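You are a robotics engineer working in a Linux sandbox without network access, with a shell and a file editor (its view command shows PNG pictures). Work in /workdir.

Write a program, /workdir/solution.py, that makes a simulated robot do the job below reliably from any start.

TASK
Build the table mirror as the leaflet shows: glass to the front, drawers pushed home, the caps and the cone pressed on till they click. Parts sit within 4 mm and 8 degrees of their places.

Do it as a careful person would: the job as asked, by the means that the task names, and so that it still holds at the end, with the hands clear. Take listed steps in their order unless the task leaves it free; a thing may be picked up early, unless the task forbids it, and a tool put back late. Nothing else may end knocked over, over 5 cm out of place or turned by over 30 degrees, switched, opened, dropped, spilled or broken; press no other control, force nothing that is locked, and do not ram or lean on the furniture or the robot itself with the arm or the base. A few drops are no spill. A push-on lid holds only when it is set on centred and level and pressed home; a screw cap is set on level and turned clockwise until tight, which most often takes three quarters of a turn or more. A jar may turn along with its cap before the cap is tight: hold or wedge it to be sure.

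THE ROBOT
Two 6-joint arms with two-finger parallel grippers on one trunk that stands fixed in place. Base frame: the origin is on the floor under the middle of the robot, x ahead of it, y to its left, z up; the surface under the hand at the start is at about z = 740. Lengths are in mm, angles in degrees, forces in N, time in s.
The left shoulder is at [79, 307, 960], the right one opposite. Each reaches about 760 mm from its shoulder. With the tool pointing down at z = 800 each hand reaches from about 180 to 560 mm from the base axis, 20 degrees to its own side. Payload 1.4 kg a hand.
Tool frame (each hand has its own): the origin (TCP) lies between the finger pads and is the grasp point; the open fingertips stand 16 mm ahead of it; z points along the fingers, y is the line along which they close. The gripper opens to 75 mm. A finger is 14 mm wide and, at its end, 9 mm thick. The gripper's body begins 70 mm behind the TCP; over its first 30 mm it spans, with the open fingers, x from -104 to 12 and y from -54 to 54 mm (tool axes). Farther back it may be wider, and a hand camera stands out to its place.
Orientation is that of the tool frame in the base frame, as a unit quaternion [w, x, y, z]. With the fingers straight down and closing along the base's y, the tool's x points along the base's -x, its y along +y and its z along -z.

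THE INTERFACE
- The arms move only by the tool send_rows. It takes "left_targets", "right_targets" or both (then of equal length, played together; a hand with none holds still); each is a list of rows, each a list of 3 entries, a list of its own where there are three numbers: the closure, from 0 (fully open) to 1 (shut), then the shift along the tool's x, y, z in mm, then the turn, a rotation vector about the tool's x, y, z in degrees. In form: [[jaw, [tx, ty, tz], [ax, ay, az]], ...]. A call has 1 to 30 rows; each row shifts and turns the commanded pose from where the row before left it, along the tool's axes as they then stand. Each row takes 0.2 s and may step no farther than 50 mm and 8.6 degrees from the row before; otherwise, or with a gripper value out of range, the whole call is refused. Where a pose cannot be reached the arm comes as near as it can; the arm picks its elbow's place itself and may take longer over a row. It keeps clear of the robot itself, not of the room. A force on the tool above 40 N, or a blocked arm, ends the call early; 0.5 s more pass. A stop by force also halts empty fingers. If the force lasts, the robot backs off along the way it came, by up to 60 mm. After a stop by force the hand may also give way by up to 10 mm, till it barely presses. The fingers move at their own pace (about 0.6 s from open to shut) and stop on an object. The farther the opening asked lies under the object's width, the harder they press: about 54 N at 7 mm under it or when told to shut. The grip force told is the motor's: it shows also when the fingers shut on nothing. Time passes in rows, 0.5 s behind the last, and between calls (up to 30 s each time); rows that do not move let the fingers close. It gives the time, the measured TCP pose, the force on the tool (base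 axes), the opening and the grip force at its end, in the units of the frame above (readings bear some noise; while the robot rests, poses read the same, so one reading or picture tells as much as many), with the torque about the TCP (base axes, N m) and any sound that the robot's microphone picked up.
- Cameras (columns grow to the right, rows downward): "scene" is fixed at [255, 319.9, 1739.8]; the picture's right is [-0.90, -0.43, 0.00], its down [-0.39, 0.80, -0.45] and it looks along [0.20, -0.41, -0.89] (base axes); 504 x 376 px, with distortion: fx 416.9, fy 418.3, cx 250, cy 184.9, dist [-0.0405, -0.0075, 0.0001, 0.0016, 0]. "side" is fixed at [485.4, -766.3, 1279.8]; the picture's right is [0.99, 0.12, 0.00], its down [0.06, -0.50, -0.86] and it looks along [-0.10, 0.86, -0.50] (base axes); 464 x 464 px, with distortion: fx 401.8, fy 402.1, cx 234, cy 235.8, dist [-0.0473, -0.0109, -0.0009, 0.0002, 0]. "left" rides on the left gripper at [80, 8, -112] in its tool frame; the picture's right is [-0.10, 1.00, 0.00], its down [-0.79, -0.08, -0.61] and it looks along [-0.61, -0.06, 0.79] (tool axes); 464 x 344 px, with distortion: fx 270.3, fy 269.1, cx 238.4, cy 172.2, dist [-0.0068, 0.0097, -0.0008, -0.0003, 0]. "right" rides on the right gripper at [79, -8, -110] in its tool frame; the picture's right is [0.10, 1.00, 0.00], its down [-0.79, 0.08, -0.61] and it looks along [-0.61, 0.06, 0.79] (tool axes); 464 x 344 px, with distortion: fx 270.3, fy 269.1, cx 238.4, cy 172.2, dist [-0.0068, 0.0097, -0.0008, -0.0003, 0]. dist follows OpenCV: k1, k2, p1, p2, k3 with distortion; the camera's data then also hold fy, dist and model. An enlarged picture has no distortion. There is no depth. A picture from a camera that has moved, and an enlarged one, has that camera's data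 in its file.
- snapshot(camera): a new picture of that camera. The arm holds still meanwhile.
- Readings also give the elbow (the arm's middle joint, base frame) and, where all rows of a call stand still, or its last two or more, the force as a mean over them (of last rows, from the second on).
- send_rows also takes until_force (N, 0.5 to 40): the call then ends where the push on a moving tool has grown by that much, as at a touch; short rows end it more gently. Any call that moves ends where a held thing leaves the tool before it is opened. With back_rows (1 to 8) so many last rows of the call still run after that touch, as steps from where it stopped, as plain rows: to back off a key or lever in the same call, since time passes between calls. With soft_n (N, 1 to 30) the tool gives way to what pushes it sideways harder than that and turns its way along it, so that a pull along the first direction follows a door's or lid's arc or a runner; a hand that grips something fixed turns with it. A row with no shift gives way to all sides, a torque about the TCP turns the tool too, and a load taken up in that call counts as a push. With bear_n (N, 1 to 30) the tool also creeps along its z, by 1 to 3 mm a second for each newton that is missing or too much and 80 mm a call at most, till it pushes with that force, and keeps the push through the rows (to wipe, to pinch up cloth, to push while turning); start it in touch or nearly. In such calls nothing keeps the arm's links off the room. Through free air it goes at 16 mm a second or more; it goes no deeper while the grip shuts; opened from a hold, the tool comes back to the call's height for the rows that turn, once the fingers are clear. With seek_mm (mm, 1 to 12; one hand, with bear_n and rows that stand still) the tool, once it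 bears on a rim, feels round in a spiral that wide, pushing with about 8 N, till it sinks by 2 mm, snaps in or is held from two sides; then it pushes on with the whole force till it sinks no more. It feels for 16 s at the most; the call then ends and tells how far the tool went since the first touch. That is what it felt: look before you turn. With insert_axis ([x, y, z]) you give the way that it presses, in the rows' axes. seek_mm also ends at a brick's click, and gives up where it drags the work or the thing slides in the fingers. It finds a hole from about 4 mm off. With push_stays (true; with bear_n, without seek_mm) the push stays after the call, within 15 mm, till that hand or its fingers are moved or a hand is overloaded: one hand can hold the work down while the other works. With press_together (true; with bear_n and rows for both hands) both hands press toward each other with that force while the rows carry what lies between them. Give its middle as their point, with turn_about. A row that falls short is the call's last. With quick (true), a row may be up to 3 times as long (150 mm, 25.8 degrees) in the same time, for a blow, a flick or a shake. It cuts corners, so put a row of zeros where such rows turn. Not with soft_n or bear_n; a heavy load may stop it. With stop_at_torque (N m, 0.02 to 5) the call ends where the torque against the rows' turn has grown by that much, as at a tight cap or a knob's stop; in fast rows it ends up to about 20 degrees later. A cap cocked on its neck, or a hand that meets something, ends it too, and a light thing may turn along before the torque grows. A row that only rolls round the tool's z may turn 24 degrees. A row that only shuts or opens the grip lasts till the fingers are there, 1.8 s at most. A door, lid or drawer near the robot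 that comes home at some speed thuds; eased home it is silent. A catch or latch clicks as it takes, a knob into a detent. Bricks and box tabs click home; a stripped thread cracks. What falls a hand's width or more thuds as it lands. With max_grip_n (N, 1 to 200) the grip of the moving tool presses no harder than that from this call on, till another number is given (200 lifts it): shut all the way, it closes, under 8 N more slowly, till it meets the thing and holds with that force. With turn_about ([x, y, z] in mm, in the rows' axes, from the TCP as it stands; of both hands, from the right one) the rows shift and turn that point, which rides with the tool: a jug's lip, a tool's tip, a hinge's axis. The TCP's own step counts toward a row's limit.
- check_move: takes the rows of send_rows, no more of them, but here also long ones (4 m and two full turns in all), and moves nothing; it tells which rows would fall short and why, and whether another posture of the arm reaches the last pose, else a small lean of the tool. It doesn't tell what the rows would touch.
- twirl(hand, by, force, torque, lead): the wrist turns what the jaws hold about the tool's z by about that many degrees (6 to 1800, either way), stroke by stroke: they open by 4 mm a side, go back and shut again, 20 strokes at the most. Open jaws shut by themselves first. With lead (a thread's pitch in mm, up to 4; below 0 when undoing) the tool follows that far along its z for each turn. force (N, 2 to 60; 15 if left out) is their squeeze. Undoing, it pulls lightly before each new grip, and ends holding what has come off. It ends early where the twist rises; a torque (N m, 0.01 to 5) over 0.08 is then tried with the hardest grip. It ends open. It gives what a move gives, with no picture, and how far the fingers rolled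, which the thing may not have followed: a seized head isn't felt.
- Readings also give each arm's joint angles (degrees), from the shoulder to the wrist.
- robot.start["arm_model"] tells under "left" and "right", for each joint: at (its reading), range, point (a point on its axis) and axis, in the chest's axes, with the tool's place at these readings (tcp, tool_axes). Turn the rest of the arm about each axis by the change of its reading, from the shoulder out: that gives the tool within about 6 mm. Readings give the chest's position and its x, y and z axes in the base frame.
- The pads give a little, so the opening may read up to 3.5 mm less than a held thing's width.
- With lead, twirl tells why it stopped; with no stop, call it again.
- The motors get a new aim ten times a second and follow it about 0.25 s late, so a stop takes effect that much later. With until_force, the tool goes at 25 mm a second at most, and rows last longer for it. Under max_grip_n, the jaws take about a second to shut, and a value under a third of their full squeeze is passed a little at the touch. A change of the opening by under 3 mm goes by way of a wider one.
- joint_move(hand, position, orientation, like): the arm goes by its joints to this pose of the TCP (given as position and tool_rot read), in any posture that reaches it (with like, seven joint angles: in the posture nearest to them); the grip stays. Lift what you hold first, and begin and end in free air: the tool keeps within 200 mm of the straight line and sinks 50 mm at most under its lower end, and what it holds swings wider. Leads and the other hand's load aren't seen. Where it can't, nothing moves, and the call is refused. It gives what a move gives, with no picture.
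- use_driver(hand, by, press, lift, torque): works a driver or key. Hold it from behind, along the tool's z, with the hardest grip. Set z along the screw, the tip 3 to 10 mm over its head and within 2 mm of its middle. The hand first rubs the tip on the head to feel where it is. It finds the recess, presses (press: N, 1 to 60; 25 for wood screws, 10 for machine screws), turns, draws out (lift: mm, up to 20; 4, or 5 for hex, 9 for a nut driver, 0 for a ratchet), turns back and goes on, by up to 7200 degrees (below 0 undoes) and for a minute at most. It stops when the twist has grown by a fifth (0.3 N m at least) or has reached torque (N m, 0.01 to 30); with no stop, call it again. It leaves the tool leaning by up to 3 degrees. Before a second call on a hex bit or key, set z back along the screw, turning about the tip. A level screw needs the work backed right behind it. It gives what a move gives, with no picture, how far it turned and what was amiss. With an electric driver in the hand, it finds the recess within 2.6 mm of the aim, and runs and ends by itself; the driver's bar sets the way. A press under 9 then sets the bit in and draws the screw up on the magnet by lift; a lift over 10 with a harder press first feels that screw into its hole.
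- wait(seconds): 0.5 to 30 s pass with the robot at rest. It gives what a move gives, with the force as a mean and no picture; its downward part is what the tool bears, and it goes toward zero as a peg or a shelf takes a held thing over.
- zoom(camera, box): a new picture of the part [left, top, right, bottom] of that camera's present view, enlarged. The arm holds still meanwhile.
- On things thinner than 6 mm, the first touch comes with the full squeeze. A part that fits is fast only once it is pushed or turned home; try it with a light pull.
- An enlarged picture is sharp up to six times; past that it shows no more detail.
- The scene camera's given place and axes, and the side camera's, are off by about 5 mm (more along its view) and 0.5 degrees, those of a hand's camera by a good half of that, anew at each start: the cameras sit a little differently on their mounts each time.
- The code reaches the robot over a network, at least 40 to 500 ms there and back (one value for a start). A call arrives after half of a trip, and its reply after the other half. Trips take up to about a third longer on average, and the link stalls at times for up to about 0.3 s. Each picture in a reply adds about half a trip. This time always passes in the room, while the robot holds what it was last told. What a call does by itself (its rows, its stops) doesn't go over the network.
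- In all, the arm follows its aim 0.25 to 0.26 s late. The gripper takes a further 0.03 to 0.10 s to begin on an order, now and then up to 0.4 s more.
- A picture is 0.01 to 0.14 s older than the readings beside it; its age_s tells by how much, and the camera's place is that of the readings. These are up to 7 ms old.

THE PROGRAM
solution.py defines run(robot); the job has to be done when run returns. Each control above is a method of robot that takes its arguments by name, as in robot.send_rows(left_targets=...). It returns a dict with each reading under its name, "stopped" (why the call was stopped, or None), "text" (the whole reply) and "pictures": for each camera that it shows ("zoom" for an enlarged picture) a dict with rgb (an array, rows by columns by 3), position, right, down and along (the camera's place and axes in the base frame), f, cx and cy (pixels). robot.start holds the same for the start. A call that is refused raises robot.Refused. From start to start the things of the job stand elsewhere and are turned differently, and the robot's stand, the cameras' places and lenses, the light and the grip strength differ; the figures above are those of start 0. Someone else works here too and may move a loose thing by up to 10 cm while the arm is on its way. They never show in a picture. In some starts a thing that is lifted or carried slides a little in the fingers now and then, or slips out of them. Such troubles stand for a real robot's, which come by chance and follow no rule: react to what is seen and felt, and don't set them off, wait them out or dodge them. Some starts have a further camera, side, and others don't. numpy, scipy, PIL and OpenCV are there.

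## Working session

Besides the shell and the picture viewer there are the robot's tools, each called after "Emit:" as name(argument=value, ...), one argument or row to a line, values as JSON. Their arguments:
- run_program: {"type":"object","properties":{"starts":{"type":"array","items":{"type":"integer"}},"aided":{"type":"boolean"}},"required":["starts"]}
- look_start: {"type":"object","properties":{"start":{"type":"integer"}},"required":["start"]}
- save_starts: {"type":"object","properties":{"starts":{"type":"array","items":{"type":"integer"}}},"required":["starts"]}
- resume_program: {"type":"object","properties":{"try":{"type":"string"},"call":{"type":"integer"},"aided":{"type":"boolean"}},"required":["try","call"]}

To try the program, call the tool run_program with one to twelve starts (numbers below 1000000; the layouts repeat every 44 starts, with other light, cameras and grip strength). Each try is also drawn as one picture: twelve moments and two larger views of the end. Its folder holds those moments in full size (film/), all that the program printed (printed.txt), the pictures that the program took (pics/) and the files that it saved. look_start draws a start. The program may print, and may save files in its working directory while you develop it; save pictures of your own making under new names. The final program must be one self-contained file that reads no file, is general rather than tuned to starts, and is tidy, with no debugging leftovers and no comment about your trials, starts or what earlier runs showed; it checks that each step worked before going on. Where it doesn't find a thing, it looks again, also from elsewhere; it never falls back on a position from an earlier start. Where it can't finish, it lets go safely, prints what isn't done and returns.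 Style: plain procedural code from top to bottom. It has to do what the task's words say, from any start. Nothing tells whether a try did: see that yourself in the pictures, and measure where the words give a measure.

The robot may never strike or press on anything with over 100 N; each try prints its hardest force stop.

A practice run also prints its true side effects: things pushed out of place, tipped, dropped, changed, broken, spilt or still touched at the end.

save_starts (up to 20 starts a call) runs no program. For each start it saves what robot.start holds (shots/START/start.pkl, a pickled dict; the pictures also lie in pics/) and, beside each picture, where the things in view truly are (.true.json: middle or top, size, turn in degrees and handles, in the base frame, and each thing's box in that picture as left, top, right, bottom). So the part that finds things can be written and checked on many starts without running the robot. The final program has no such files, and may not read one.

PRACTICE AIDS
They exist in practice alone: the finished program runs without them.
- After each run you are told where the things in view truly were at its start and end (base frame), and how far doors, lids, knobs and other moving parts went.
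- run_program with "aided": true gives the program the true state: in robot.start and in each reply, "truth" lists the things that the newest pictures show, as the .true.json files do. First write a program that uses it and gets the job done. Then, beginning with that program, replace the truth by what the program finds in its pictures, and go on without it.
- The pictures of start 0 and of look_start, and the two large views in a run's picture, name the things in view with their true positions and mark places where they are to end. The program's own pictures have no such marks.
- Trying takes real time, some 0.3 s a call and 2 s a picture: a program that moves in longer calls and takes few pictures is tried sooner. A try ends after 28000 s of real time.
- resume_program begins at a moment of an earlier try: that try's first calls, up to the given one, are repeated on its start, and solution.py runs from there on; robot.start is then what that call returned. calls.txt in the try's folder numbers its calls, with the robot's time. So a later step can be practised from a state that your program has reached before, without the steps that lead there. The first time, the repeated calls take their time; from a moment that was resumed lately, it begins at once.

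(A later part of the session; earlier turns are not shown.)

```bash
cd /workdir && cat src/cell.py src/move.py
```

```text
from find import *
from kin import *


# ---------------------------------------------------------------- the robot, and where its hands truly are

JOB = {}       # the robot, its last readings, its cameras
ARM = {}       # for each hand: its calibration, its camera's mount, the opening asked
HELD = {}      # the part in a hand: hand, name, pose in the tool's frame, way of holding it
DONE = set()   # the parts that are known to sit as they should
ROOM_MIDDLE = pose((400, 0, FELT_Z))
DRIFT = 0.2    # degrees by which a joint's error wanders with the posture


class Trouble(Exception):
    """A step did not go as planned."""


def command(control, **arguments):
    try:
        reply = getattr(JOB['robot'], control)(**arguments)
    except JOB['robot'].Refused as refusal:
        raise Trouble(f'the robot refused: {refusal}')
    if 'left_position' in reply:
        JOB['now'] = reply
    JOB['heard'] += ' ' + str(reply.get('heard', ''))
    return reply


def read_pose(hand):
    w, x, y, z = JOB['now'][hand + '_tool_rot']
    T = shifted(np.eye(4), JOB['now'][hand + '_position'])
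    T[:3, :3] = Rotation.from_quat([x, y, z, w]).as_matrix()
    return T


def read_joints(hand):
    return inverse(hand, read_pose(hand))


def read_gap(hand):
    return JOB['now'][hand + '_finger_gap']


def errors_of(x):
    """Joint, tool and base errors in a calibration vector."""
    return x[:6] + x[6:12], pose(x[12:15], x[15:18]), ROOM_MIDDLE @ pose(x[18:21], x[21:]) @ inv(ROOM_MIDDLE)


def pose_at(hand, q, x=None):
    """The tool's true pose at these joint readings."""
    joints, tool, base = errors_of(ARM[hand]['x'] if x is None else x)
    return base @ forward(hand, q + joints) @ tool


def joints_for(hand, T):
    """The joint readings that truly give this tool pose, or these."""
    joints, tool, base = errors_of(ARM[hand]['x'])
    return inverse(hand, inv(base) @ T @ inv(tool)) - joints


def tool_pose(hand):
    return pose_at(hand, read_joints(hand))


def begin(robot):
    for store in (JOB, ARM, HELD, SEATED, DONE, PLACE, DOUBT):
        store.clear()
    JOB.update(robot=robot, now=robot.start, lens={}, fix={}, heard='')
    command('wait', seconds=0.5)
    for hand in SIDE:
        told = take_view(hand)['told']
        ARM[hand] = {'x': np.zeros(24), 'q': read_joints(hand), 'mount': inv(read_pose(hand)) @ told, 'gap': 75.0,
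                     'P': spread(*[2.5] * 6, *[DRIFT] * 6, 2, 2, 3, 0.4, 0.4, 0.4, 9, 9, 5, 0.4, 0.4, 0.6)}


def hand_doubt(hand, pivot):
    """How the tool moves, about the pivot, with each number of the calibration; this ages with the posture."""
    arm, q = ARM[hand], read_joints(hand)
    fade = np.ones(24)
    fade[6:12] = np.exp(-0.02 - np.abs(q - arm['q']).max() / 25)
    arm['x'], arm['q'] = arm['x'] * fade, q
    arm['P'] = arm['P'] * np.outer(fade, fade) + np.diag(DRIFT ** 2 * (1 - fade ** 2))
    back = inv(pose_at(hand, q))
    return np.array([as_vector(pose_at(hand, q, arm['x'] + 0.1 * d) @ back, pivot) / 0.1 for d in np.eye(24)]).T


def learn(hand, H, error, cov):
    """Take in a measured error of the tool's pose, with the covariance that is left of it."""
    arm = ARM[hand]
    before = H @ arm['P'] @ H.T
    gain = arm['P'] @ H.T @ np.linalg.inv(before)
    arm['x'] = arm['x'] + gain @ error
    arm['P'] = arm['P'] - gain @ (before - cov) @ gain.T


# ---------------------------------------------------------------- looking

def camera_pose(camera, told):
    return tool_pose(camera) @ ARM[camera]['mount'] if camera in ARM else JOB['fix'].get(camera, np.eye(4)) @ told


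def take_view(camera, box=None):
    if box is None:
        view = make_view(command('snapshot', camera=camera)['pictures'][camera])
    else:
        view = make_view(command('zoom', camera=camera, box=[int(round(b)) for b in box])['pictures']['zoom'])
    view['cam'] = camera_pose(camera, view['told'])
    view.update(cast=JOB['lens'].get(camera, (0, 0)), shaded=camera in ARM)
    return view


def zoom_on(camera, wide, pts, most=3.5):
    """An enlarged view that holds the points."""
    uv = np.clip(project(wide, pts)[0], 0, wide['size'])
    size = wide['size'] * np.clip((np.ptp(uv, axis=0) / wide['size']).max() * 1.2, 1 / most, 1)
    corner = np.clip((uv.min(axis=0) + uv.max(axis=0) - size) / 2, 0, wide['size'] - size)
    return take_view(camera, np.r_[corner, corner + size])


def load_of(hand, T):
    """What the hand at pose T carries, as a list of (shape, pose)."""
    if HELD.get('hand') != hand:
        return []
    return moved(T @ HELD['T'], [(shape_of(HELD['name']), np.eye(4))] + riders_of(HELD['name']))


def bodies(first):
    """Lists of the names that move as one, beginning with those of the given names."""
    names = list(first) + [name for name in PLACE if name not in first and name not in SEATED]
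    return [[name, *SEATED] if name == 'chest' else [name] for name in names]


def leeway(name, across, turn):
    """A covariance for a thing that may have been pushed about on what it stands on."""
    upright = kind_of(name) in ROUND and PLACE[name][2, 2] > 0.9
    return spread(across, across, 0.15 * across, 0.15 * turn, 0.15 * turn, 0.01 if upright else turn)


def settle_on(name, T, cov):
    PLACE[name] = T
    DOUBT[name] = cov + leeway(name, 0.6, 0.4)
    if name == 'chest':
        PLACE.update({rider: T @ seat for rider, seat in SEATED.items()})


def set_on_chest(name, seat):
    SEATED[name], PLACE[name] = seat, PLACE['chest'] @ seat


def unseat(name):
    """Count a part that was on the chest as loose again."""
    DONE.discard(name)
    if SEATED.pop(name, None) is not None:
        DOUBT[name] = leeway(name, 2, 2) + spread(0, 0, 1.5, 2, 2, 0)


def forget(name):
    for lost in bodies([name])[0]:
        PLACE.pop(lost, None)


def match_room(views, groups, slacks, others, pivot, cov, start):
    fit = adjust(views, [[thing(name) for name in group] for group in groups], slacks, others, pivot, cov, start)
    return dict(fit, matched=fit['share'] @ fit['amount'])


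def look(hand, name=None, near=None, slack=0):
    """Find the hand's camera among the known things, the named one from it, and what the hand holds.

    near gives points worth an enlarged view, slack a covariance to add to the named thing's.
    Tells whether the thing is 'found', 'hidden' or 'gone', or whether the view is 'unclear'.
    """
    pivot = apply(tool_pose(hand), (-20, 0, -100))
    H = hand_doubt(hand, pivot)
    cov = H @ ARM[hand]['P'] @ H.T
    T, wide = tool_pose(hand), take_view(hand)
    hand_parts = gripper_at(T, read_gap(hand))
    wide['mask'] = covered(wide, hand_parts + load_of(hand, T), 3)
    others = [part + (1.2,) for part in hand_parts + load_of(hand, T) + [TRUNK]]
    groups = bodies([name or 'board'])
    slacks = [DOUBT[group[0]] + slack * (group[0] == name) for group in groups]
    JOB['views'], JOB['screens'] = [wide], others
    starts = [M for _, M in search(wide, [thing(n) for n in PLACE], others, pivot, 1.5 * cov, 4000, keep=2)]
    fits = [match_room([wide], groups, slacks, others, pivot, cov, [M] + [np.eye(4)] * len(groups)) for M in starts]
    fit = max(fits, key=lambda f: f['matched'], default=None)
    if fit is None or fit['matched'] < max(25, 0.35 * fit['amount'].sum()):
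        return 'unclear'
    shared, moves, verdict = fit['moves'][0], fit['moves'], 'found'
    set_cast(wide, apply(shared, felt_points()))
    JOB['lens'][hand] = wide['cast']
    if name:
        body = moved(shared, [thing(n) for n in groups[0]])
        around = others + [(shape, shared @ at, grow) for shape, at, grow in screens(groups[0])]
        seen = locate([wide], body, around, slacks[0] + leeway(name, 4, 3))
        if seen['score'] > FOUND and seen['amount'] > 8:
            moves[1] = inv(shared) @ seen['move'] @ shared
            step = as_vector(moves[1], middle_of(*thing(name)))
            slacks[0] = slacks[0] + np.outer(step, step)
        else:
            verdict = 'hidden' if outline(wide, body, around)[2].sum() < 1.2 * shape_of(name)['radius'] / 4 else 'gone'
        if near is None:
            near = apply(moves[1] @ PLACE[name], shape_of(name)['corners'])
    if near is not None and len(near) and verdict != 'gone':
        JOB['views'].append(zoom_on(hand, wide, apply(shared, near)))
    fit = match_room(JOB['views'], groups, slacks, others, pivot, cov, moves)
    if HELD.get('hand') == hand:
        find_held(JOB['views'], T, [part + (1.0,) for part in hand_parts]
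                  + [(shape, fit['moves'][0] @ at, grow) for shape, at, grow in screens()])
    learn(hand, H, as_vector(inv(fit['moves'][0]), pivot), fit['covs'][0])
    if name and verdict == 'found':
        settle_on(name, fit['moves'][1] @ PLACE[name], fit['covs'][1])
    for view in JOB['views']:
        view['cam'] = inv(fit['moves'][0]) @ view['cam']
    JOB['screens'] = [(shape, inv(fit['moves'][0]) @ at, grow) for shape, at, grow in others]
    return verdict


def measure(name, seat, play):
    """Find a part round a seat on the chest in the last look's views, given its play there.

    Gives its pose in the chest's frame, or None, and whether enough of it is in view to tell.
    """
    part = (shape_of(name), PLACE['chest'] @ seat)
    others = JOB['screens'] + screens([name], -0.3)
    cov = cov_about(play, PLACE['chest'] @ pose(middle_of(part[0], seat)), middle_of(*part))
    views = sorted(JOB['views'], key=lambda view: outline(view, [part], others)[2].sum())
    fit = locate(views, [part], others, cov, 1000, False)
    plain = outline(views[-1], [part], others)[2].sum() > 12
    return inv(PLACE['chest']) @ fit['move'] @ part[1] if fit['score'] > FOUND else None, plain


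def find_held(views, T, others):
    """Measure how the held part lies in the fingers; it may have slid there."""
    part = load_of(HELD['hand'], T)
    middle = middle_of(*part[0])
    usual, slid = (cov_about(c, T, middle) for c in (spread(1, 0.7, 1, 0.6, 1.5, 0.6), spread(5, 0.7, 5, 0.6, 9, 0.6)))
    fit, wider = (locate(views, part, others, cov, tries, False) for cov, tries in ((usual, 600), (slid, 3000)))
    if wider['share'] > fit['share'] + 0.08 and wider['score'] > fit['score']:
        fit = wider
    if fit['score'] > FOUND:
        HELD['T'] = inv(T) @ fit['move'] @ T @ HELD['T']
        HELD['way'] = dict(HELD['way'], G=inv(HELD['T']))


def tune_mount(hand, cov):
    """Correct the camera's mount by where it sees the fingers; gives the covariance that is left."""
    wide, T = take_view(hand), tool_pose(hand)
    parts = gripper_at(T, read_gap(hand))
    tips = apply(T, box((-20, 8), (-read_gap(hand) / 2 - 8, read_gap(hand) / 2 + 8), (-25, 15)))
    if cov is None:
        cov = cov_about(spread(3.5, 3.5, 3.5, 0.25, 0.25, 0.25), wide['cam'], middle_of(*parts[0]))
    fit = locate([zoom_on(hand, wide, tips), wide], parts[:2], [parts[2] + (2.0,)], cov, 2500, False)
    if fit['share'] < 0.6:
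        return cov
    ARM[hand]['mount'] = inv(T) @ inv(fit['move']) @ wide['cam']
    return 2 * fit['cov']


def overview(camera):
    """A fixed camera's sharp view of the board and the table round it."""
    wide = take_view(camera)
    if 'board' not in PLACE:
        PLACE['board'] = find_board(wide)
        if PLACE['board'] is None:
            del PLACE['board']
            return None
    ground = apply(PLACE['board'], box(np.linspace(-370, 370, 20), np.linspace(-200, 280, 13), (0,)))
    above = apply(PLACE['board'], box((-300, 300), (-150, 150), (130,)))
    uv = project(wide, ground)[0]
    uv = uv[in_picture(wide, uv)]
    size = wide['size'] * min(1, 1.15 * wide['K'][0, 0] / project(wide, PLACE['board'][:3, 3])[1])
    counts = np.ceil((np.ptp(uv, axis=0) - 4) / (size - 4)).astype(int)
    tiles = [wide]
    for x, y, _ in box(*(np.linspace(a, b, n) for a, b, n in zip(uv.min(axis=0), uv.max(axis=0) - size, counts)), (0,)):
        corner = np.clip((x, y), 0, wide['size'] - size)
        if ((uv > corner + 6) & (uv < corner + size - 6)).all(axis=1).any():
            tiles.append(take_view(camera, np.r_[corner, corner + size]))
    view = joined(tiles, np.vstack([ground, above]), 1.2)
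    set_cast(view, felt_points())
    JOB['lens'][camera] = view.get('cast', (0, 0))
    if camera not in JOB['fix']:
        DOUBT.setdefault('board', spread(10, 10, 0.05, 0.02, 0.02, 2))
        groups, eye, cov = bodies(['board']), view['cam'][:3, 3], spread(6, 6, 9, 0.5, 0.5, 0.5)
        starts = search(view, [thing(name) for name in PLACE], [], eye, cov, keep=1)
        fit = match_room([view], groups, [DOUBT[group[0]] for group in groups], [], eye, cov,
                         [starts[0][1]] + [np.eye(4)] * len(groups))
        JOB['fix'][camera] = inv(fit['moves'][0])
        view['cam'] = JOB['fix'][camera] @ view['cam']
        PLACE['board'], DOUBT['board'] = fit['moves'][1] @ PLACE['board'], spread(0.7, 0.7, 0.1, 0.03, 0.03, 0.1)
    return view


def take_stock(view, names):
    """See that the named things are where they were, and search the view for the others."""
    for name in [name for name in names if name in PLACE]:
        group = bodies([name])[0]
        fit = locate([view], [thing(n) for n in group], screens(group), DOUBT[name] + leeway(name, 3, 2))
        if fit['score'] > FOUND:
            settle_on(name, fit['move'] @ PLACE[name], fit['cov'])
        elif name != 'stand':
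            forget(name)
    for name in [name for name in names if name not in PLACE]:
        score, T, cov = seek(view, name)
        if score > FOUND:
            settle_on(name, T, cov)
from cell import *


# ---------------------------------------------------------------- keeping clear

def block(xs, ys, zs):
    return make_shape([(box(xs, ys, zs), '')], step=200, skin_step=500)


# the table, the board, and the space beside the board in which other things may stand (in the board's frame)
GROUND = [block((-900, 900), (-200, 900), (-90, -8)), block((-300, 300), (-150, 150), (-20, 0))]
LEFT_OF = [block((-400, 0), (-140, 330), (-8, 85)), block((-400, -50), (-140, 330), (-8, 142))]
RIGHT_OF = block((0, 400), (-200, 330), (-8, 45))
BEHIND = make_shape([(np.vstack([box((-260, 280), (0, 300), (-8,)), box((-260, 280), (70, 300), (260,))]), '')],
                    step=200, skin_step=500)


def note_elbow_room():
    """The table is bare as far out as a part lies on it, and a little farther."""
    pts = np.vstack([apply(inv(PLACE['board']) @ PLACE[name], shape_of(name)['corners']) for name in PLACE if name != 'board'])
    left, back = JOB.get('elbow room', (-325, 195))
    JOB['elbow room'] = min(left, pts[:, 0].min() - 34), max(back, pts[:, 1].max() + 25)


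def hand_at(hand, T, gap):
    return gripper_at(T, gap) + [(SHAPES['bracket'], T), (SHAPES['camera'], T @ ARM[hand]['mount'])]


def room_round(pieces, but=(), far=25.0):
    """Least distance, up to far, of the (shape, pose) pieces from the things and from what is beside the board."""
    probes = np.vstack([apply(T, shape['probes']) for shape, T in pieces])
    left, back = JOB['elbow room']
    walls = [(LEFT_OF[0], (left, 0, 0)), (LEFT_OF[1], (left, 0, 0)), (RIGHT_OF, (335, 0, 0)), (BEHIND, (0, back, 0))]
    return min([distance_to(shape, PLACE['board'] @ pose(at), probes, far) + 4 for shape, at in walls]
               + [distance_between(piece, thing(name), far) for piece in pieces for name in PLACE
                  if name != 'board' and name not in but])


def over_ground(pieces):
    probes = np.vstack([apply(T, shape['probes']) for shape, T in pieces])
    return min(distance_to(shape, PLACE['board'], probes) for shape in GROUND)


def arm_room(hand, T, but=()):
    """Least distance of the wrist and the forearm from the things."""
    frames = links(hand, inverse(hand, T))
    elbow, wrist, last = (frames[i][:3, 3] for i in (2, 3, 4))
    pts = np.array([last, wrist, 0.7 * wrist + 0.3 * elbow])
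    return min(distance_to(*thing(name), pts, 80) for name in PLACE if name not in but) - 42


def trunk_room(hand, T):
    """Least distance of the hand from the robot's trunk, as the hand truly lies and as the robot reads it."""
    return min(distance_to(*TRUNK, apply(at, shape['probes'])) - spare - (13 if k < 3 else 0)
               for tool, spare in ((T, 3), (forward(hand, joints_for(hand, T)), 0))
               for k, (shape, at) in enumerate(hand_at(hand, tool, 75) + load_of(hand, tool)))


def clearance(hand, T):
    pieces = hand_at(hand, T, ARM[hand]['gap']) + load_of(hand, T)
    return min(room_round(pieces), over_ground(pieces), arm_room(hand, T), trunk_room(hand, T))


# ---------------------------------------------------------------- moving

def aim_of(hand):
    """The joint readings that the arm would have if it touched nothing."""
    return read_joints(hand) if ARM[hand].get('aim') is None else ARM[hand]['aim']


def jaw_of(hand):
    return 1 - ARM[hand]['gap'] / 75 if HELD.get('hand') != hand else 1.0


def still_held():
    return read_gap(HELD['hand']) > max(HELD['way']['width'] - 5.5, 1.0)


def rows_through(hand, joints):
    rows, last = [], forward(hand, aim_of(hand))
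    for q in joints:
        T = forward(hand, q)
        rows.append([float(jaw_of(hand)), (inv(last) @ T)[:3, 3].tolist(), rotvec(inv(last) @ T).tolist()])
        last = T
    return rows


def play(hand, rows, **options):
    """Send the rows; tells whether they were stopped at a touch that was asked for."""
    ARM[hand]['aim'] = None
    for first in range(0, len(rows), 30):
        reply = command('send_rows', **{hand + '_targets': rows[first:first + 30]}, **options)
        stopped = reply['stopped']
        if "would meet the robot's body" in reply['text']:
            raise Trouble(f'the {hand} hand came too near the trunk')
        if HELD.get('hand') == hand and not still_held():
            raise Trouble(f"the {HELD['name']} has left the fingers")
        if stopped and 'until_force' not in options:
            raise Trouble(f'the {hand} arm was stopped: {stopped}')
        if stopped:
            return True
    return False


def line(A, B, step):
    distance, angle = gap_between(A, B)
    n = int(max(distance / step, angle / min(5, step / 4))) + 1
    return np.array([blend(A, B, (i + 1) / n) for i in range(n)])


def slide(hand, *stops, step=12.0, **options):
    """Go straight from each true pose to the next."""
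    stops = [pose_at(hand, aim_of(hand)), *stops]
    poses = np.vstack([line(A, B, step) for A, B in zip(stops, stops[1:])])
    return play(hand, rows_through(hand, joints_for(hand, poses)), **options)


def push(hand, *stops, step=3.0):
    """Aim at the poses though something may be in the way; gives how far the soft arm stays behind the last."""
    slide(hand, *stops, step=step)
    ARM[hand]['aim'] = joints_for(hand, stops[-1])
    return stops[-1][:3, 3] - tool_pose(hand)[:3, 3]


def move_to(hand, T, step=12.0, within=1.3):
    """Go straight to T and take up what the soft joints leave over."""
    for _ in range(3):
        distance, angle = gap_between(tool_pose(hand), T)
        if distance < within and angle < within / 1.5:
            break
        slide(hand, T, step=step)


def set_gap(hand, gap):
    ARM[hand]['gap'], aim = float(np.clip(gap, 0, 75)), ARM[hand].get('aim')
    play(hand, [[jaw_of(hand), [0, 0, 0], [0, 0, 0]]])
    ARM[hand]['aim'] = aim


def raised(hand, T, height):
    """T lifted, and drawn toward the shoulder as far as the reach asks."""
    inward = unit((BASE_X - T[0, 3], SIDE[hand] * BASE_Y - T[1, 3], 0))
    poses = np.array([shifted(T, height * UP + d * inward) for d in range(0, 200, 10)])
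    return poses[np.minimum(margin_of(joints_for(hand, poses)), 4).argmax()]


def leg(hand, qa, qb, step=24.0):
    """Joint angles from one posture to another: along a straight line where the joints allow it."""
    joints = np.vstack([qa, joints_for(hand, line(pose_at(hand, qa), pose_at(hand, qb), step))])
    if np.abs(np.diff(joints, axis=0)).max() < 12 and margin_of(joints).min() > min(margin_of(joints[[0, -1]]).min(), 4) - 1:
        return joints[1:]
    turn = np.abs(qb - qa)
    return np.linspace(qa, qb, int(max(turn[:3].sum() * 8 / step, turn.sum() / 7)) + 2)[1:]


def route(hand, goal):
    """The lowest way to the goal that keeps clear, as joint angles, with its least clearance."""
    start = tool_pose(hand)
    enough = min(16, clearance(hand, start) - 2, clearance(hand, goal) - 2)
    top, best = max(start[2, 3], goal[2, 3]), (-99.0, None)
    for height in (None, 0, 25, 50, 85, 125, 170):
        stops = [] if height is None else [raised(hand, T, top + height - T[2, 3]) for T in (start, goal)]
        postures = [read_joints(hand)] + [joints_for(hand, T) for T in stops + [goal]]
        joints = np.vstack([leg(hand, a, b) for a, b in zip(postures, postures[1:])])
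        room = 99.0
        for q in joints:
            room = min(room, clearance(hand, pose_at(hand, q)))
            if room < best[0]:
                break
        best = max(best, (room, joints), key=lambda b: b[0])
        if best[0] >= enough:
            break
    return best[1], best[0] - min(enough, 5)


def travel(hand, goal):
    joints, room = route(hand, goal)
    if room < 0:
        raise Trouble(f'the {hand} hand has no free way')
    ARM[hand]['way out'] = None
    play(hand, rows_through(hand, joints))


def park(hand):
    if np.abs(read_joints(hand) - PARKED).max() < 4:
        return
    if 'board' in PLACE:
        travel(hand, pose_at(hand, PARKED))
    else:
        play(hand, rows_through(hand, np.linspace(read_joints(hand), PARKED, 24)[1:]))


def viewpoint(hand, spot, distances, headings, pitches=(0, 12, 24)):
    """A free pose from which the hand's camera sees the spot a little above the fingers, or None."""
    for heading, distance, pitch in box(headings, distances, pitches):
        T = tool_down((0, 0, 0), heading, pitch)
        T = shifted(T, spot - apply(T @ ARM[hand]['mount'], distance * unit((0, -0.2, 1))))
        if margin_of(joints_for(hand, T)) > 8 and clearance(hand, T) > 20:
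            return T
    return None
```

```bash
cd /workdir && cat src/plan.py src/find.py
```

```text
from move import *


# ---------------------------------------------------------------- choosing hand, grip and place

DRAWER_OUT = 36.0     # how far a drawer still stands out when the fingers let go of it
CLEAR = 7.0           # how far before its seat's mouth a part is lined up
DEPTH = {'drawer': DRAWER_LENGTH - DRAWER_OUT, 'cone': 7.5, 'dish': 4.0, 'post': 22.0, 'mirror': FORK_DEPTH, 'cap': CAP_DEPTH}


def grip(at, heading, pitch, width, cost, seats=True, back=48):
    """A way to hold a part, with the pads' middle at a point of it; the hand stands back so far to look."""
    return {'G': tool_down(at, heading, pitch) @ pose((0, 0, -3)), 'pitch': pitch, 'width': width, 'cost': cost,
            'seats': seats, 'back': pose((0, 0, -back))}


def grips_of(kind):
    if kind == 'chest':
        return [grip(at + (68,), heading, pitch, 22.4, abs(pitch - 10) / 30 + (heading % 180 == 0) * 0.6)
                for at in SOCKETS for heading in (0, 90, 180, 270) for pitch in (-12, 0, 12, 24, 36)]
    if kind == 'drawer':
        return ([grip((0, 4 + pitch / 4, 17), 90, pitch, 58, abs(pitch - 30) / 20 + 2 * (pitch < 10), back=76 - pitch / 3)
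                 for pitch in range(-6, 45, 6)]
                + [grip((0, y, 17), heading, pitch, 58, abs(pitch - 15) / 30 + abs(y - 45) / 60, False)
                   for y in (18, 45, 72) for heading in (90, -90) for pitch in (-12, 0, 15, 30, 40)]
                + [grip(at, heading + turn, pitch, 3, 3, False) for turn in (0, 180) for pitch in (0, 15, 30, 40)
                   for at, heading in (((0, 88.5, 24), 0), ((-27.5, 45, 24), 90), ((27.5, 45, 24), 90))])
    if kind == 'post':
        return [grip((0, 0, 66), heading, pitch, 13.8, abs(pitch - 24) / 20 + heading / 900)
                for heading in (0, 90) for pitch in (0, 12, 24, 36, 48)]
    if kind == 'mirror':
        return [grip(rot((0, side * angle, 0)) @ (0, 0, 46), 90 + 90 * side, pitch, 9.8, abs(angle) / 40 + (pitch < 0) * 0.5)
                for side in (-1, 1) for pitch, angle in ((-30, 0), (-30, -25), (-15, 0), (0, 0), (15, 0), (30, 0), (30, 25),
                                                         (45, 20), (45, 40), (56, 40))]
    height, width = {'dish': (19.5, 44.2), 'cone': (16, 23.8), 'cap': (15.5, 26.6)}[kind]
    return [grip((0, 0, height), 0, pitch, width, abs(pitch - 12) / 25) for pitch in (-12, -5, 3, 12, 22, 30, 37, 44)]


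GRIPS = {kind_of(name): grips_of(kind_of(name)) for name in PARTS}


def twins(name):
    """The turns of a part that leave it the same."""
    step = 15 if kind_of(name) in ROUND else 180 if kind_of(name) == 'post' else 360
    return np.array([pose(turn=(0, 0, yaw)) for yaw in range(0, 360, step)])


def pick_turns(name):
    """The turns in which a part may be taken, with their costs: the mirror may be rocked in its stand."""
    if name == 'mirror':
        leans = np.array([0, 5, 9, 12, 15])
        return np.array([pose(turn=(lean, 0, 0)) for lean in leans]), (leans / 6) ** 2
    return twins(name), np.zeros(len(twins(name)))


def lift_of(name, T):
    """The shift that frees a part at pose T."""
    return T[..., :3, 2] * 22 if name == 'mirror' else UP * (27 if kind_of(name) == 'post' else 20)


def opening(name, way):
    return min(75, way['width'] + (38 if name == 'mirror' else 20))


def along(T, shift):
    out = np.array(T)
    out[..., :3, 3] += shift
    return out


def reach_cost(hand, poses):
    """Cost of coming near the joints' limits or the trunk, and of a stretched arm, which is unsteady."""
    joints = [joints_for(hand, T) for T in poses]
    margin = np.min([margin_of(q) for q in joints], axis=0)
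    stretch = np.maximum(44 - np.minimum(joints[0][..., 2], joints[1][..., 2]), 0)
    corners = np.array([ARM[hand]['mount'][:, 3], (12, -54, -67, 1), (12, 54, -67, 1), (12, 0, 0, 1)]).T
    room = np.min([np.maximum(T[..., 0, :] @ corners - (192, 176, 176, 176), T[..., 2, :] @ corners - 873).min(axis=-1)
                   for T in poses], axis=0)
    cost = (np.maximum(14 - margin, 0) ** 2 + np.maximum(14 - room, 0) ** 2 + 1.5 * stretch ** 2) / 40
    return np.where((margin > 0) & (room > 0), cost, np.inf)


def stops_of(part, way, shift):
    """Tool poses at a part's pose (or poses): holding it, with it shifted clear, and standing back from it."""
    T = part @ way['G']
    return T, along(T, shift), T @ way['back']


def room_cost(room):
    return np.inf if room < 2.5 else max(14 - room, 0) ** 2 / 25


def out_of_sight(hand, T, spot, but):
    """Whether another thing stands between the spot and the camera of the hand at T."""
    eye = apply(T, ARM[hand]['mount'][:3, 3])
    return any(hidden_by(shape, at, eye, spot[None], grow)[0] for shape, at, grow in screens(but, 4.0))


def pick_room(hand, name, way, part):
    stops = stops_of(part, way, lift_of(name, part))
    room = min(min(room_round(hand_at(hand, T, opening(name, way)), [name]), arm_room(hand, T), trunk_room(hand, T),
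                   over_ground(hand_at(hand, T, 0)[2:]) - 6) for T in stops)
    return min(room, 6) if out_of_sight(hand, stops[2], stops[0][:3, 3], [name]) else room


def place_room(hand, name, way, part, shift, onto):
    stops, shape = stops_of(part, way, shift), shape_of(name)
    hands = [hand_at(hand, T, min(75, way['width'] + 10)) for T in stops]
    room = min(min(room_round(pieces[2:], [name]), arm_room(hand, T, [name]), trunk_room(hand, T), over_ground(pieces[2:]) - 6,
                   room_round(pieces[:2], [name] + onto), room_round(pieces[:2], [name]) + 7 * bool(onto))
               for T, pieces in zip(stops, hands))
    room = min(room, room_round([(shape, part), (shape, along(part, shift))], [name, *onto, *(SEATED if onto else ())]))
    screened = onto and out_of_sight(hand, stops[1], part[:3, 3] + shift, [name, 'chest', 'post 1', 'post 2'])
    return min(room, 4) if screened else room


def reach_table(name, parts, shift, ways):
    """Cost of reaching each pose of a part with each hand and grip."""
    return np.array([[reach_cost(hand, stops_of(parts, way, shift)) for way in ways] for hand in SIDE])


def plan_carry(name, goals, costs, shift, onto=(), then=None):
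    """The best hand, grip, turn to take the part in and goal to bring it to (along -shift), or None.

    then gives a further cost for a goal; it is asked only about the promising ones.
    After troubles, chance has a say, so that the same one is not met again.
    """
    in_hand = HELD.get('name') == name
    ways = [way for way in ([HELD['way']] if in_hand else GRIPS[kind_of(name)]) if way['seats'] or not onto]
    if not ways:
        return None
    if in_hand:
        turns, taking = [np.eye(4)], np.array([[[0.0 if hand == HELD['hand'] else np.inf]] for hand in SIDE])
    else:
        turns, turn_costs = pick_turns(name)
        starts = PLACE[name] @ turns
        taking = reach_table(name, starts, lift_of(name, starts), ways) + turn_costs + [[way['cost']] for way in ways]
        taking += np.random.default_rng(JOB['troubles']).random(taking.shape) * min(JOB['troubles'], 3)
    leaving = reach_table(name, goals, shift, ways) + costs
    checked = set()
    while len(checked) < 400:
        total = taking.min(axis=2) + leaving.min(axis=2)
        h, w = np.unravel_index(total.argmin(), total.shape)
        hand, i, j = list(SIDE)[h], taking[h, w].argmin(), leaving[h, w].argmin()
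        if np.isinf(total[h, w]):
            break
        if not in_hand and ('take', h, w, i) not in checked:
            checked.add(('take', h, w, i))
            taking[h, w, i] += room_cost(pick_room(hand, name, ways[w], starts[i]))
        elif ('leave', h, w, j) not in checked:
            checked.add(('leave', h, w, j))
            leaving[h, w, j] += room_cost(place_room(hand, name, ways[w], goals[j], shift, list(onto)))
        elif then and ('then', j) not in checked:
            alike = np.flatnonzero(np.abs((goals - goals[j])[:, :3] / (0.1, 0.1, 0.1, 35)).max(axis=(1, 2)) < 1)
            further = then(goals[j]) - costs[j]
            leaving[:, :, alike] += np.where(alike == j, further, min(further, 5))
            checked.add(('then', j))
        else:
            return {'hand': hand, 'way': ways[w], 'turn': turns[i], 'goal': goals[j], 'cost': total[h, w]}
    return None


def free_room(name, poses, but=(), outline_pts=None):
    """How far a part at each pose would lie from the other things; below 0 where it is off the board."""
    cell, corner, board = 3.0, np.array([-420.0, -330.0]), inv(PLACE['board'])
    free = np.ones((220, 280), np.uint8)
    for other in PLACE:
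        if other not in ('board', name, *but):
            pts = (apply(board @ PLACE[other], shape_of(other)['corners'])[:, :2] - corner) / cell
            cv2.fillConvexPoly(free, cv2.convexHull(pts.round().astype(np.int32)), 0)
    distance = cv2.distanceTransform(free, cv2.DIST_L2, 5) * cell
    own = shape_of(name)['probes'] if outline_pts is None else outline_pts
    own = own[np.unique(np.round(own[:, :2] / 12), axis=0, return_index=True)[1]]
    pts = ((board @ poses)[:, :2] @ np.c_[own, np.ones(len(own))].T).transpose(0, 2, 1)
    i, j = np.clip((pts - corner) / cell, 0, (279, 219)).round().astype(int).transpose(2, 0, 1)
    off_board = (np.abs(pts) > (294, 144)).any(axis=(1, 2))
    return np.where(off_board & (outline_pts is None), -1, distance[j, i].min(axis=1))


def board_poses(step, yaws):
    spots = box(np.arange(-270, 271, step), np.arange(-120, 121, step), (0,))
    return PLACE['board'] @ np.array([pose(p, (0, 0, yaw)) for p in spots for yaw in yaws])


LANE = box(np.linspace(-110, 110, 20), np.linspace(-175, 55, 20), (0,))     # what the work needs round the chest


def entry_of(name, seat):
    """Where the hand lets go of a part that goes to this seat, and the shift that has it clear of the seat."""
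    clear = DEPTH[kind_of(name)] + CLEAR
    return (seat @ pose((0, -DRAWER_OUT, 3)), FRONT * clear) if name in DRAWERS else (seat, UP * clear)


def work_costs(chests):
    """Cost of reaching all the open seats for each pose of the chest."""
    total = 0
    for name in [name for name in PARTS[1:] if name not in SEATED and name in PLACE]:
        ways = [way for way in GRIPS[kind_of(name)] if way['seats']]
        turns, turn_costs = pick_turns(name)
        starts = PLACE[name] @ turns
        taking = (reach_table(name, starts, lift_of(name, starts), ways) + turn_costs).min(axis=2)
        if kind_of(name) not in STAND_SEATS:
            taking = np.minimum(taking, 5)
        entry, shift = entry_of(name, seats_of(name)[-name.endswith('2')])
        goals = chests[:, None] @ entry @ twins(name)[::1 + (kind_of(name) in ROUND)]
        leaving = reach_table(name, goals, chests[:, None, :3, :3] @ shift, ways).min(axis=3)
        total = total + np.minimum((leaving + (taking + [way['cost'] for way in ways])[:, :, None]).min(axis=(0, 1)), 60)
    return total


def chest_costs(poses):
    """How ill each pose of the chest suits the work: all seats should be in easy reach, with room in front."""
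    room = free_room('chest', poses, ['dish', *SEATED])
    by_drawers = free_room('chest', poses, [name for name in PLACE if name not in DRAWERS or name in SEATED])
    lane = free_room('chest', poses, ['dish', *DRAWERS, *SEATED], LANE)
    costs = np.where(room < 5, np.inf, np.maximum(22 - room, 0) ** 2 / 40 + np.maximum(45 - by_drawers, 0) ** 2 / 100
                     + (lane < 3) * 5 + (free_room('chest', poses, ['dish', *SEATED], LANE) < 3) * 1.5 + (1 + poses[:, 1, 0]) * 3)
    chosen = np.argsort(costs)[:min(500, np.isfinite(costs).sum())]
    work = np.full(len(poses), np.inf)
    work[chosen] = work_costs(poses[chosen])
    return costs + work


def whereabouts(name):
    return tool_pose(HELD['hand'])[:3, 3] if HELD.get('name') == name else middle_of(*thing(name))


def spare_poses(name, avoid=None):
    """Free poses for putting a part by, on the board or in the stand, with their costs."""
    kind = kind_of(name)
    if kind in STAND_SEATS:
        poses = np.array([PLACE['stand'] @ seat for seat in STAND_SEATS[kind] if 'stand' in PLACE]).reshape(-1, 4, 4)
        room = np.array([room_round([(shape_of(name), T)], [name, 'stand']) for T in poses])
    else:
        poses = board_poses(30, (0,) if kind in ROUND else range(0, 360, 30))
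        room = free_room(name, poses, SEATED if name == 'chest' else ())
    middles = poses @ np.r_[shape_of(name)['middle'], 1]
    costs = np.maximum(30 - room, 0) ** 2 / 100 + np.linalg.norm(middles[:, :3] - whereabouts(name), axis=1) / 150
    keep = room > 8
    if avoid is not None and kind not in STAND_SEATS:
        keep &= np.linalg.norm(middles[:, None, :2] - avoid[None, :, :2], axis=2).min(axis=1) > shape_of(name)['radius'] + 10
    return (poses[keep][:, None] @ twins(name)).reshape(-1, 4, 4), np.repeat(costs[keep], len(twins(name)))


def plan_detour(name, goals, costs, shift, onto=(), avoid=None):
    """A plan to put the part by where it can be taken again for one of the goals."""
    poses, spare_costs = spare_poses(name, avoid)
    if not len(poses):
        return None
    ways = [way for way in GRIPS[kind_of(name)] if way['seats'] or not onto]
    onward = (reach_table(name, goals, shift, ways) + costs).min(axis=2) + [way['cost'] for way in ways]
    onward = (reach_table(name, poses, lift_of(name, poses), ways) + onward[:, :, None]).min(axis=(0, 1))
    if kind_of(name) in ROUND:
        onward = np.repeat(onward.reshape(-1, len(twins(name))).min(axis=1), len(twins(name)))

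    def then(spot):
        places, held = dict(PLACE), dict(HELD)
        PLACE[name] = spot
        HELD.clear()
        plan = plan_carry(name, goals, costs, shift, onto)
        PLACE.pop(name)
        PLACE.update(places)
        HELD.update(held)
        return plan['cost'] + spare_costs[np.abs(poses - spot).sum(axis=(1, 2)).argmin()] if plan else np.inf

    return plan_carry(name, poses, spare_costs + onward, 20 * UP, then=then)
from see import *
from parts import *


# ---------------------------------------------------------------- finding the parts in a view

PLACE, DOUBT = {}, {}      # pose and covariance of each thing that is found
SEATED = {}                # the parts that are on the chest, with their poses in its frame
PARTS = ['chest', 'mirror', 'post 1', 'post 2', *DRAWERS, 'dish', 'cone', 'cap 1', 'cap 2']
FOUND = 0.33               # least score of a fit that counts
TRUNK = (SHAPES['trunk'], np.eye(4))


def thing(name):
    return shape_of(name), PLACE[name]


def riders_of(name):
    """What moves along with a thing, as (shape, pose in its frame)."""
    return [(shape_of(n), T) for n, T in SEATED.items() if name == 'chest']


def screens(but=(), grow=1.5):
    """What may hide a thing, as (shape, pose, margin)."""
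    return [thing(name) + (grow,) for name in PLACE if name != 'board' and name not in but]


def covered(view, things, grow):
    """Mask of the pixels on the things' solids."""
    mask = np.zeros(view['rgb'].shape[:2], np.uint8)
    for shape, T in things:
        for solid in shape['solids']:
            uv, depth = project(view, apply(T, solid))
            if depth.min() > 10:
                cv2.fillConvexPoly(mask, cv2.convexHull(uv.round().astype(np.int32)), 1)
    return cv2.dilate(mask, np.ones((2 * grow + 1,) * 2, np.uint8)) > 0


def set_cast(view, pts):
    """Take the camera's colour cast from the felt that is seen at these points."""
    uv = project(view, pts)[0]
    u, v = uv[in_picture(view, uv)].round().astype(int).T
    a, b, light = (channel[v, u] for channel in chroma(view['rgb']))
    a, b = a - COLOURS['felt'][0], b - COLOURS['felt'][1]
    felt = (np.abs(a) < 0.11) & (np.abs(b) < 0.12) & (light > 3.7) & (light < 5.2)
    if felt.sum() > 30:
        view['cast'] = (float(np.median(a[felt])), float(np.median(b[felt])))


def felt_points():
    return apply(PLACE['board'], box(np.linspace(-280, 280, 40), np.linspace(-130, 130, 20), (0,)))


def find_board(view):
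    """The pose of the rectangle that best matches the felt in the view, or None."""
    cell, n, middle = 5.0, 301, np.array([450.0, 0.0, FELT_Z])
    grid = box((np.arange(n) - n // 2) * cell, (np.arange(n) - n // 2) * cell, (0,))
    felt, best = colour_map(view, 'felt') - 0.3, (-1.0, None)
    for yaw in np.arange(-135.0, -44.0, 3.0):
        T = pose(middle, (0, 0, yaw))
        at = project(view, apply(T, grid))[0].reshape(n, n, 2).astype(np.float32)
        fill = cv2.blur(cv2.remap(felt, at, None, cv2.INTER_LINEAR), (int(300 / cell), int(600 / cell)))
        best = max(best, (fill.max(), T @ pose(grid[fill.argmax()])), key=lambda b: b[0])
    fit = locate([view], [(SHAPES['board'], best[1])], [], spread(10, 10, 2, 0.3, 0.3, 2), 3000)
    return fit['move'] @ best[1] if best[0] > 0.1 and fit['score'] > 0.2 else None


def support(shape, T):
    """The pose let down on the felt or the table, and its doubt in height and tilt."""
    corners = apply(T, shape['corners'])
    over = (np.abs(apply(inv(PLACE['board']), corners)[:, :2]) - (300, 150)).max(axis=1)
    down = shifted(T, (0, 0, -corners[:, 2].min() + shape['feet'] * max(T[2, 2], 0)))
    if over.max() < 8 or over.min() > 0:
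        return shifted(down, (0, 0, FELT_Z if over.min() < 0 else TABLE_Z)), (0.3, 0.4, 0.4)
    tilt = 0.6 * np.degrees(np.arctan(8 / np.ptp(shape['corners'][:, :2], axis=0).min() * 2))
    return shifted(down, (0, 0, FELT_Z - 2)), (2.0, tilt, tilt)


def blobs(view, colour, size, height, count):
    """Where the most of a colour lies that no known thing accounts for, near the board."""
    like = colour_map(view, colour) * ~covered(view, [s[:2] for s in screens()], 1)
    if 'mask' in view:
        like *= ~view['mask']
    rows, cols = like.shape
    pixels = box(np.arange(cols), np.arange(rows), (0,))[:, :2]
    where = at_height(view, pixels, FELT_Z + height)
    local = apply(inv(PLACE['board']), where)
    near = (np.abs(local[:, :2]) < (WHITE_REACH if colour == 'white' else REACH)).all(axis=1)
    scale = view['K'][0, 0] / np.median(project(view, where[near])[1]) if near.any() else 1.0
    fine, coarse = (cv2.GaussianBlur(like, (0, 0), s * size * scale) for s in (0.3, 0.8))
    like = (fine - 0.8 * coarse) * near.reshape(cols, rows).T
    peaks = (like == cv2.dilate(like, np.ones((int(0.8 * size * scale) | 1,) * 2, np.uint8))) & (like > 0.06)
    peaks = np.flatnonzero(peaks.T)
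    return where[peaks[np.argsort(-like.T.ravel()[peaks])[:count]]]


REACH, WHITE_REACH = (420, 330), (330, 215)


def guesses(view, name):
    """Poses, with covariances, in which a thing may stand."""
    shape, kind = shape_of(name), kind_of(name)
    out = []
    if kind in STAND_SEATS:
        return [(PLACE['stand'] @ seat, spread(1.5, 1.5, 0.5, 2, 2, 2)) for seat in STAND_SEATS[kind] if 'stand' in PLACE]
    colour, size, height, step = SEARCHED[kind]
    for spot in blobs(view, colour or name.split()[0], size, height, 3 if step < 360 else 8):
        for yaw in np.arange(0, 360, step):
            T = pose(turn=(0, 0, yaw))
            T, (dz, *tilt) = support(shape, shifted(T, spot - apply(T, shape['middle'])))
            out.append((T, spread(0.15 * size + 2, 0.15 * size + 2, dz, *tilt, 0.4 * step if step < 360 else 0.01)))
    return out


def seek(view, name):
    """Search the whole view for a thing; gives its score, pose and covariance."""
    shape, others = shape_of(name), screens([name])
    body = [(shape, np.eye(4))] + riders_of(name)
    taken = [middle_of(*thing(other)) for other in PLACE if other not in (name, 'board', 'stand')]
    ranked = []
    for T, cov in guesses(view, name):
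        if all(np.linalg.norm(middle_of(shape, T) - p) > 12 for p in taken):
            for score, M in search(view, moved(T, body), others, middle_of(shape, T), cov, 300, keep=0):
                ranked.append((score, M @ T, cov))
    ranked.sort(key=lambda r: -r[0])
    best = (0.0, None, None)
    tried = []
    for _, T, cov in ranked:
        if len(tried) == 5 or any(np.less(gap_between(T, other), (8, 25)).all() for other in tried):
            continue
        tried.append(T)
        fit = locate([view], moved(T, body), others, cov, 600)
        best = max(best, (fit['score'], fit['move'] @ T, fit['cov']), key=lambda b: b[0])
    return best


def joined(tiles, pts, mm_per_px):
    """One view of the space round the points, upright to the board, from pictures of one fixed camera."""
    eye, middle = tiles[0]['cam'][:3, 3], (pts.min(axis=0) + pts.max(axis=0)) / 2
    along = unit(middle - eye)
    down = unit(np.cross(along, PLACE['board'][:3, 0]))
    cam = shifted(np.eye(4), eye)
    cam[:3, :3] = np.c_[np.cross(down, along), down, along]
    f = np.linalg.norm(middle - eye) / mm_per_px
    c = apply(inv(cam), pts)
    uv = f * c[:, :2] / c[:, 2:]
    K = np.array([[f, 0, -uv[:, 0].min()], [0, f, -uv[:, 1].min()], [0, 0, 1]])
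    size = tuple(int(n) for n in np.ptp(uv, axis=0))
    total = weight = 0
    for tile in tiles:
        H = K @ cam[:3, :3].T @ tile['cam'][:3, :3] @ np.linalg.inv(tile['K'])
        inset = [np.minimum(np.arange(n), np.arange(n)[::-1]) for n in tile['size'][::-1]]
        w = (np.minimum.outer(*inset).clip(0, 25) * (tile['K'][0, 0] / f) ** 6).astype(np.float32)
        w = cv2.warpPerspective(w, H, size)[..., None] + 1e-12
        total = total + w * cv2.warpPerspective(tile['rgb'], H, size, flags=cv2.INTER_CUBIC, borderMode=cv2.BORDER_REPLICATE)
        weight = weight + w
    return view_of((total / weight).astype(np.uint8), K, cam)
```

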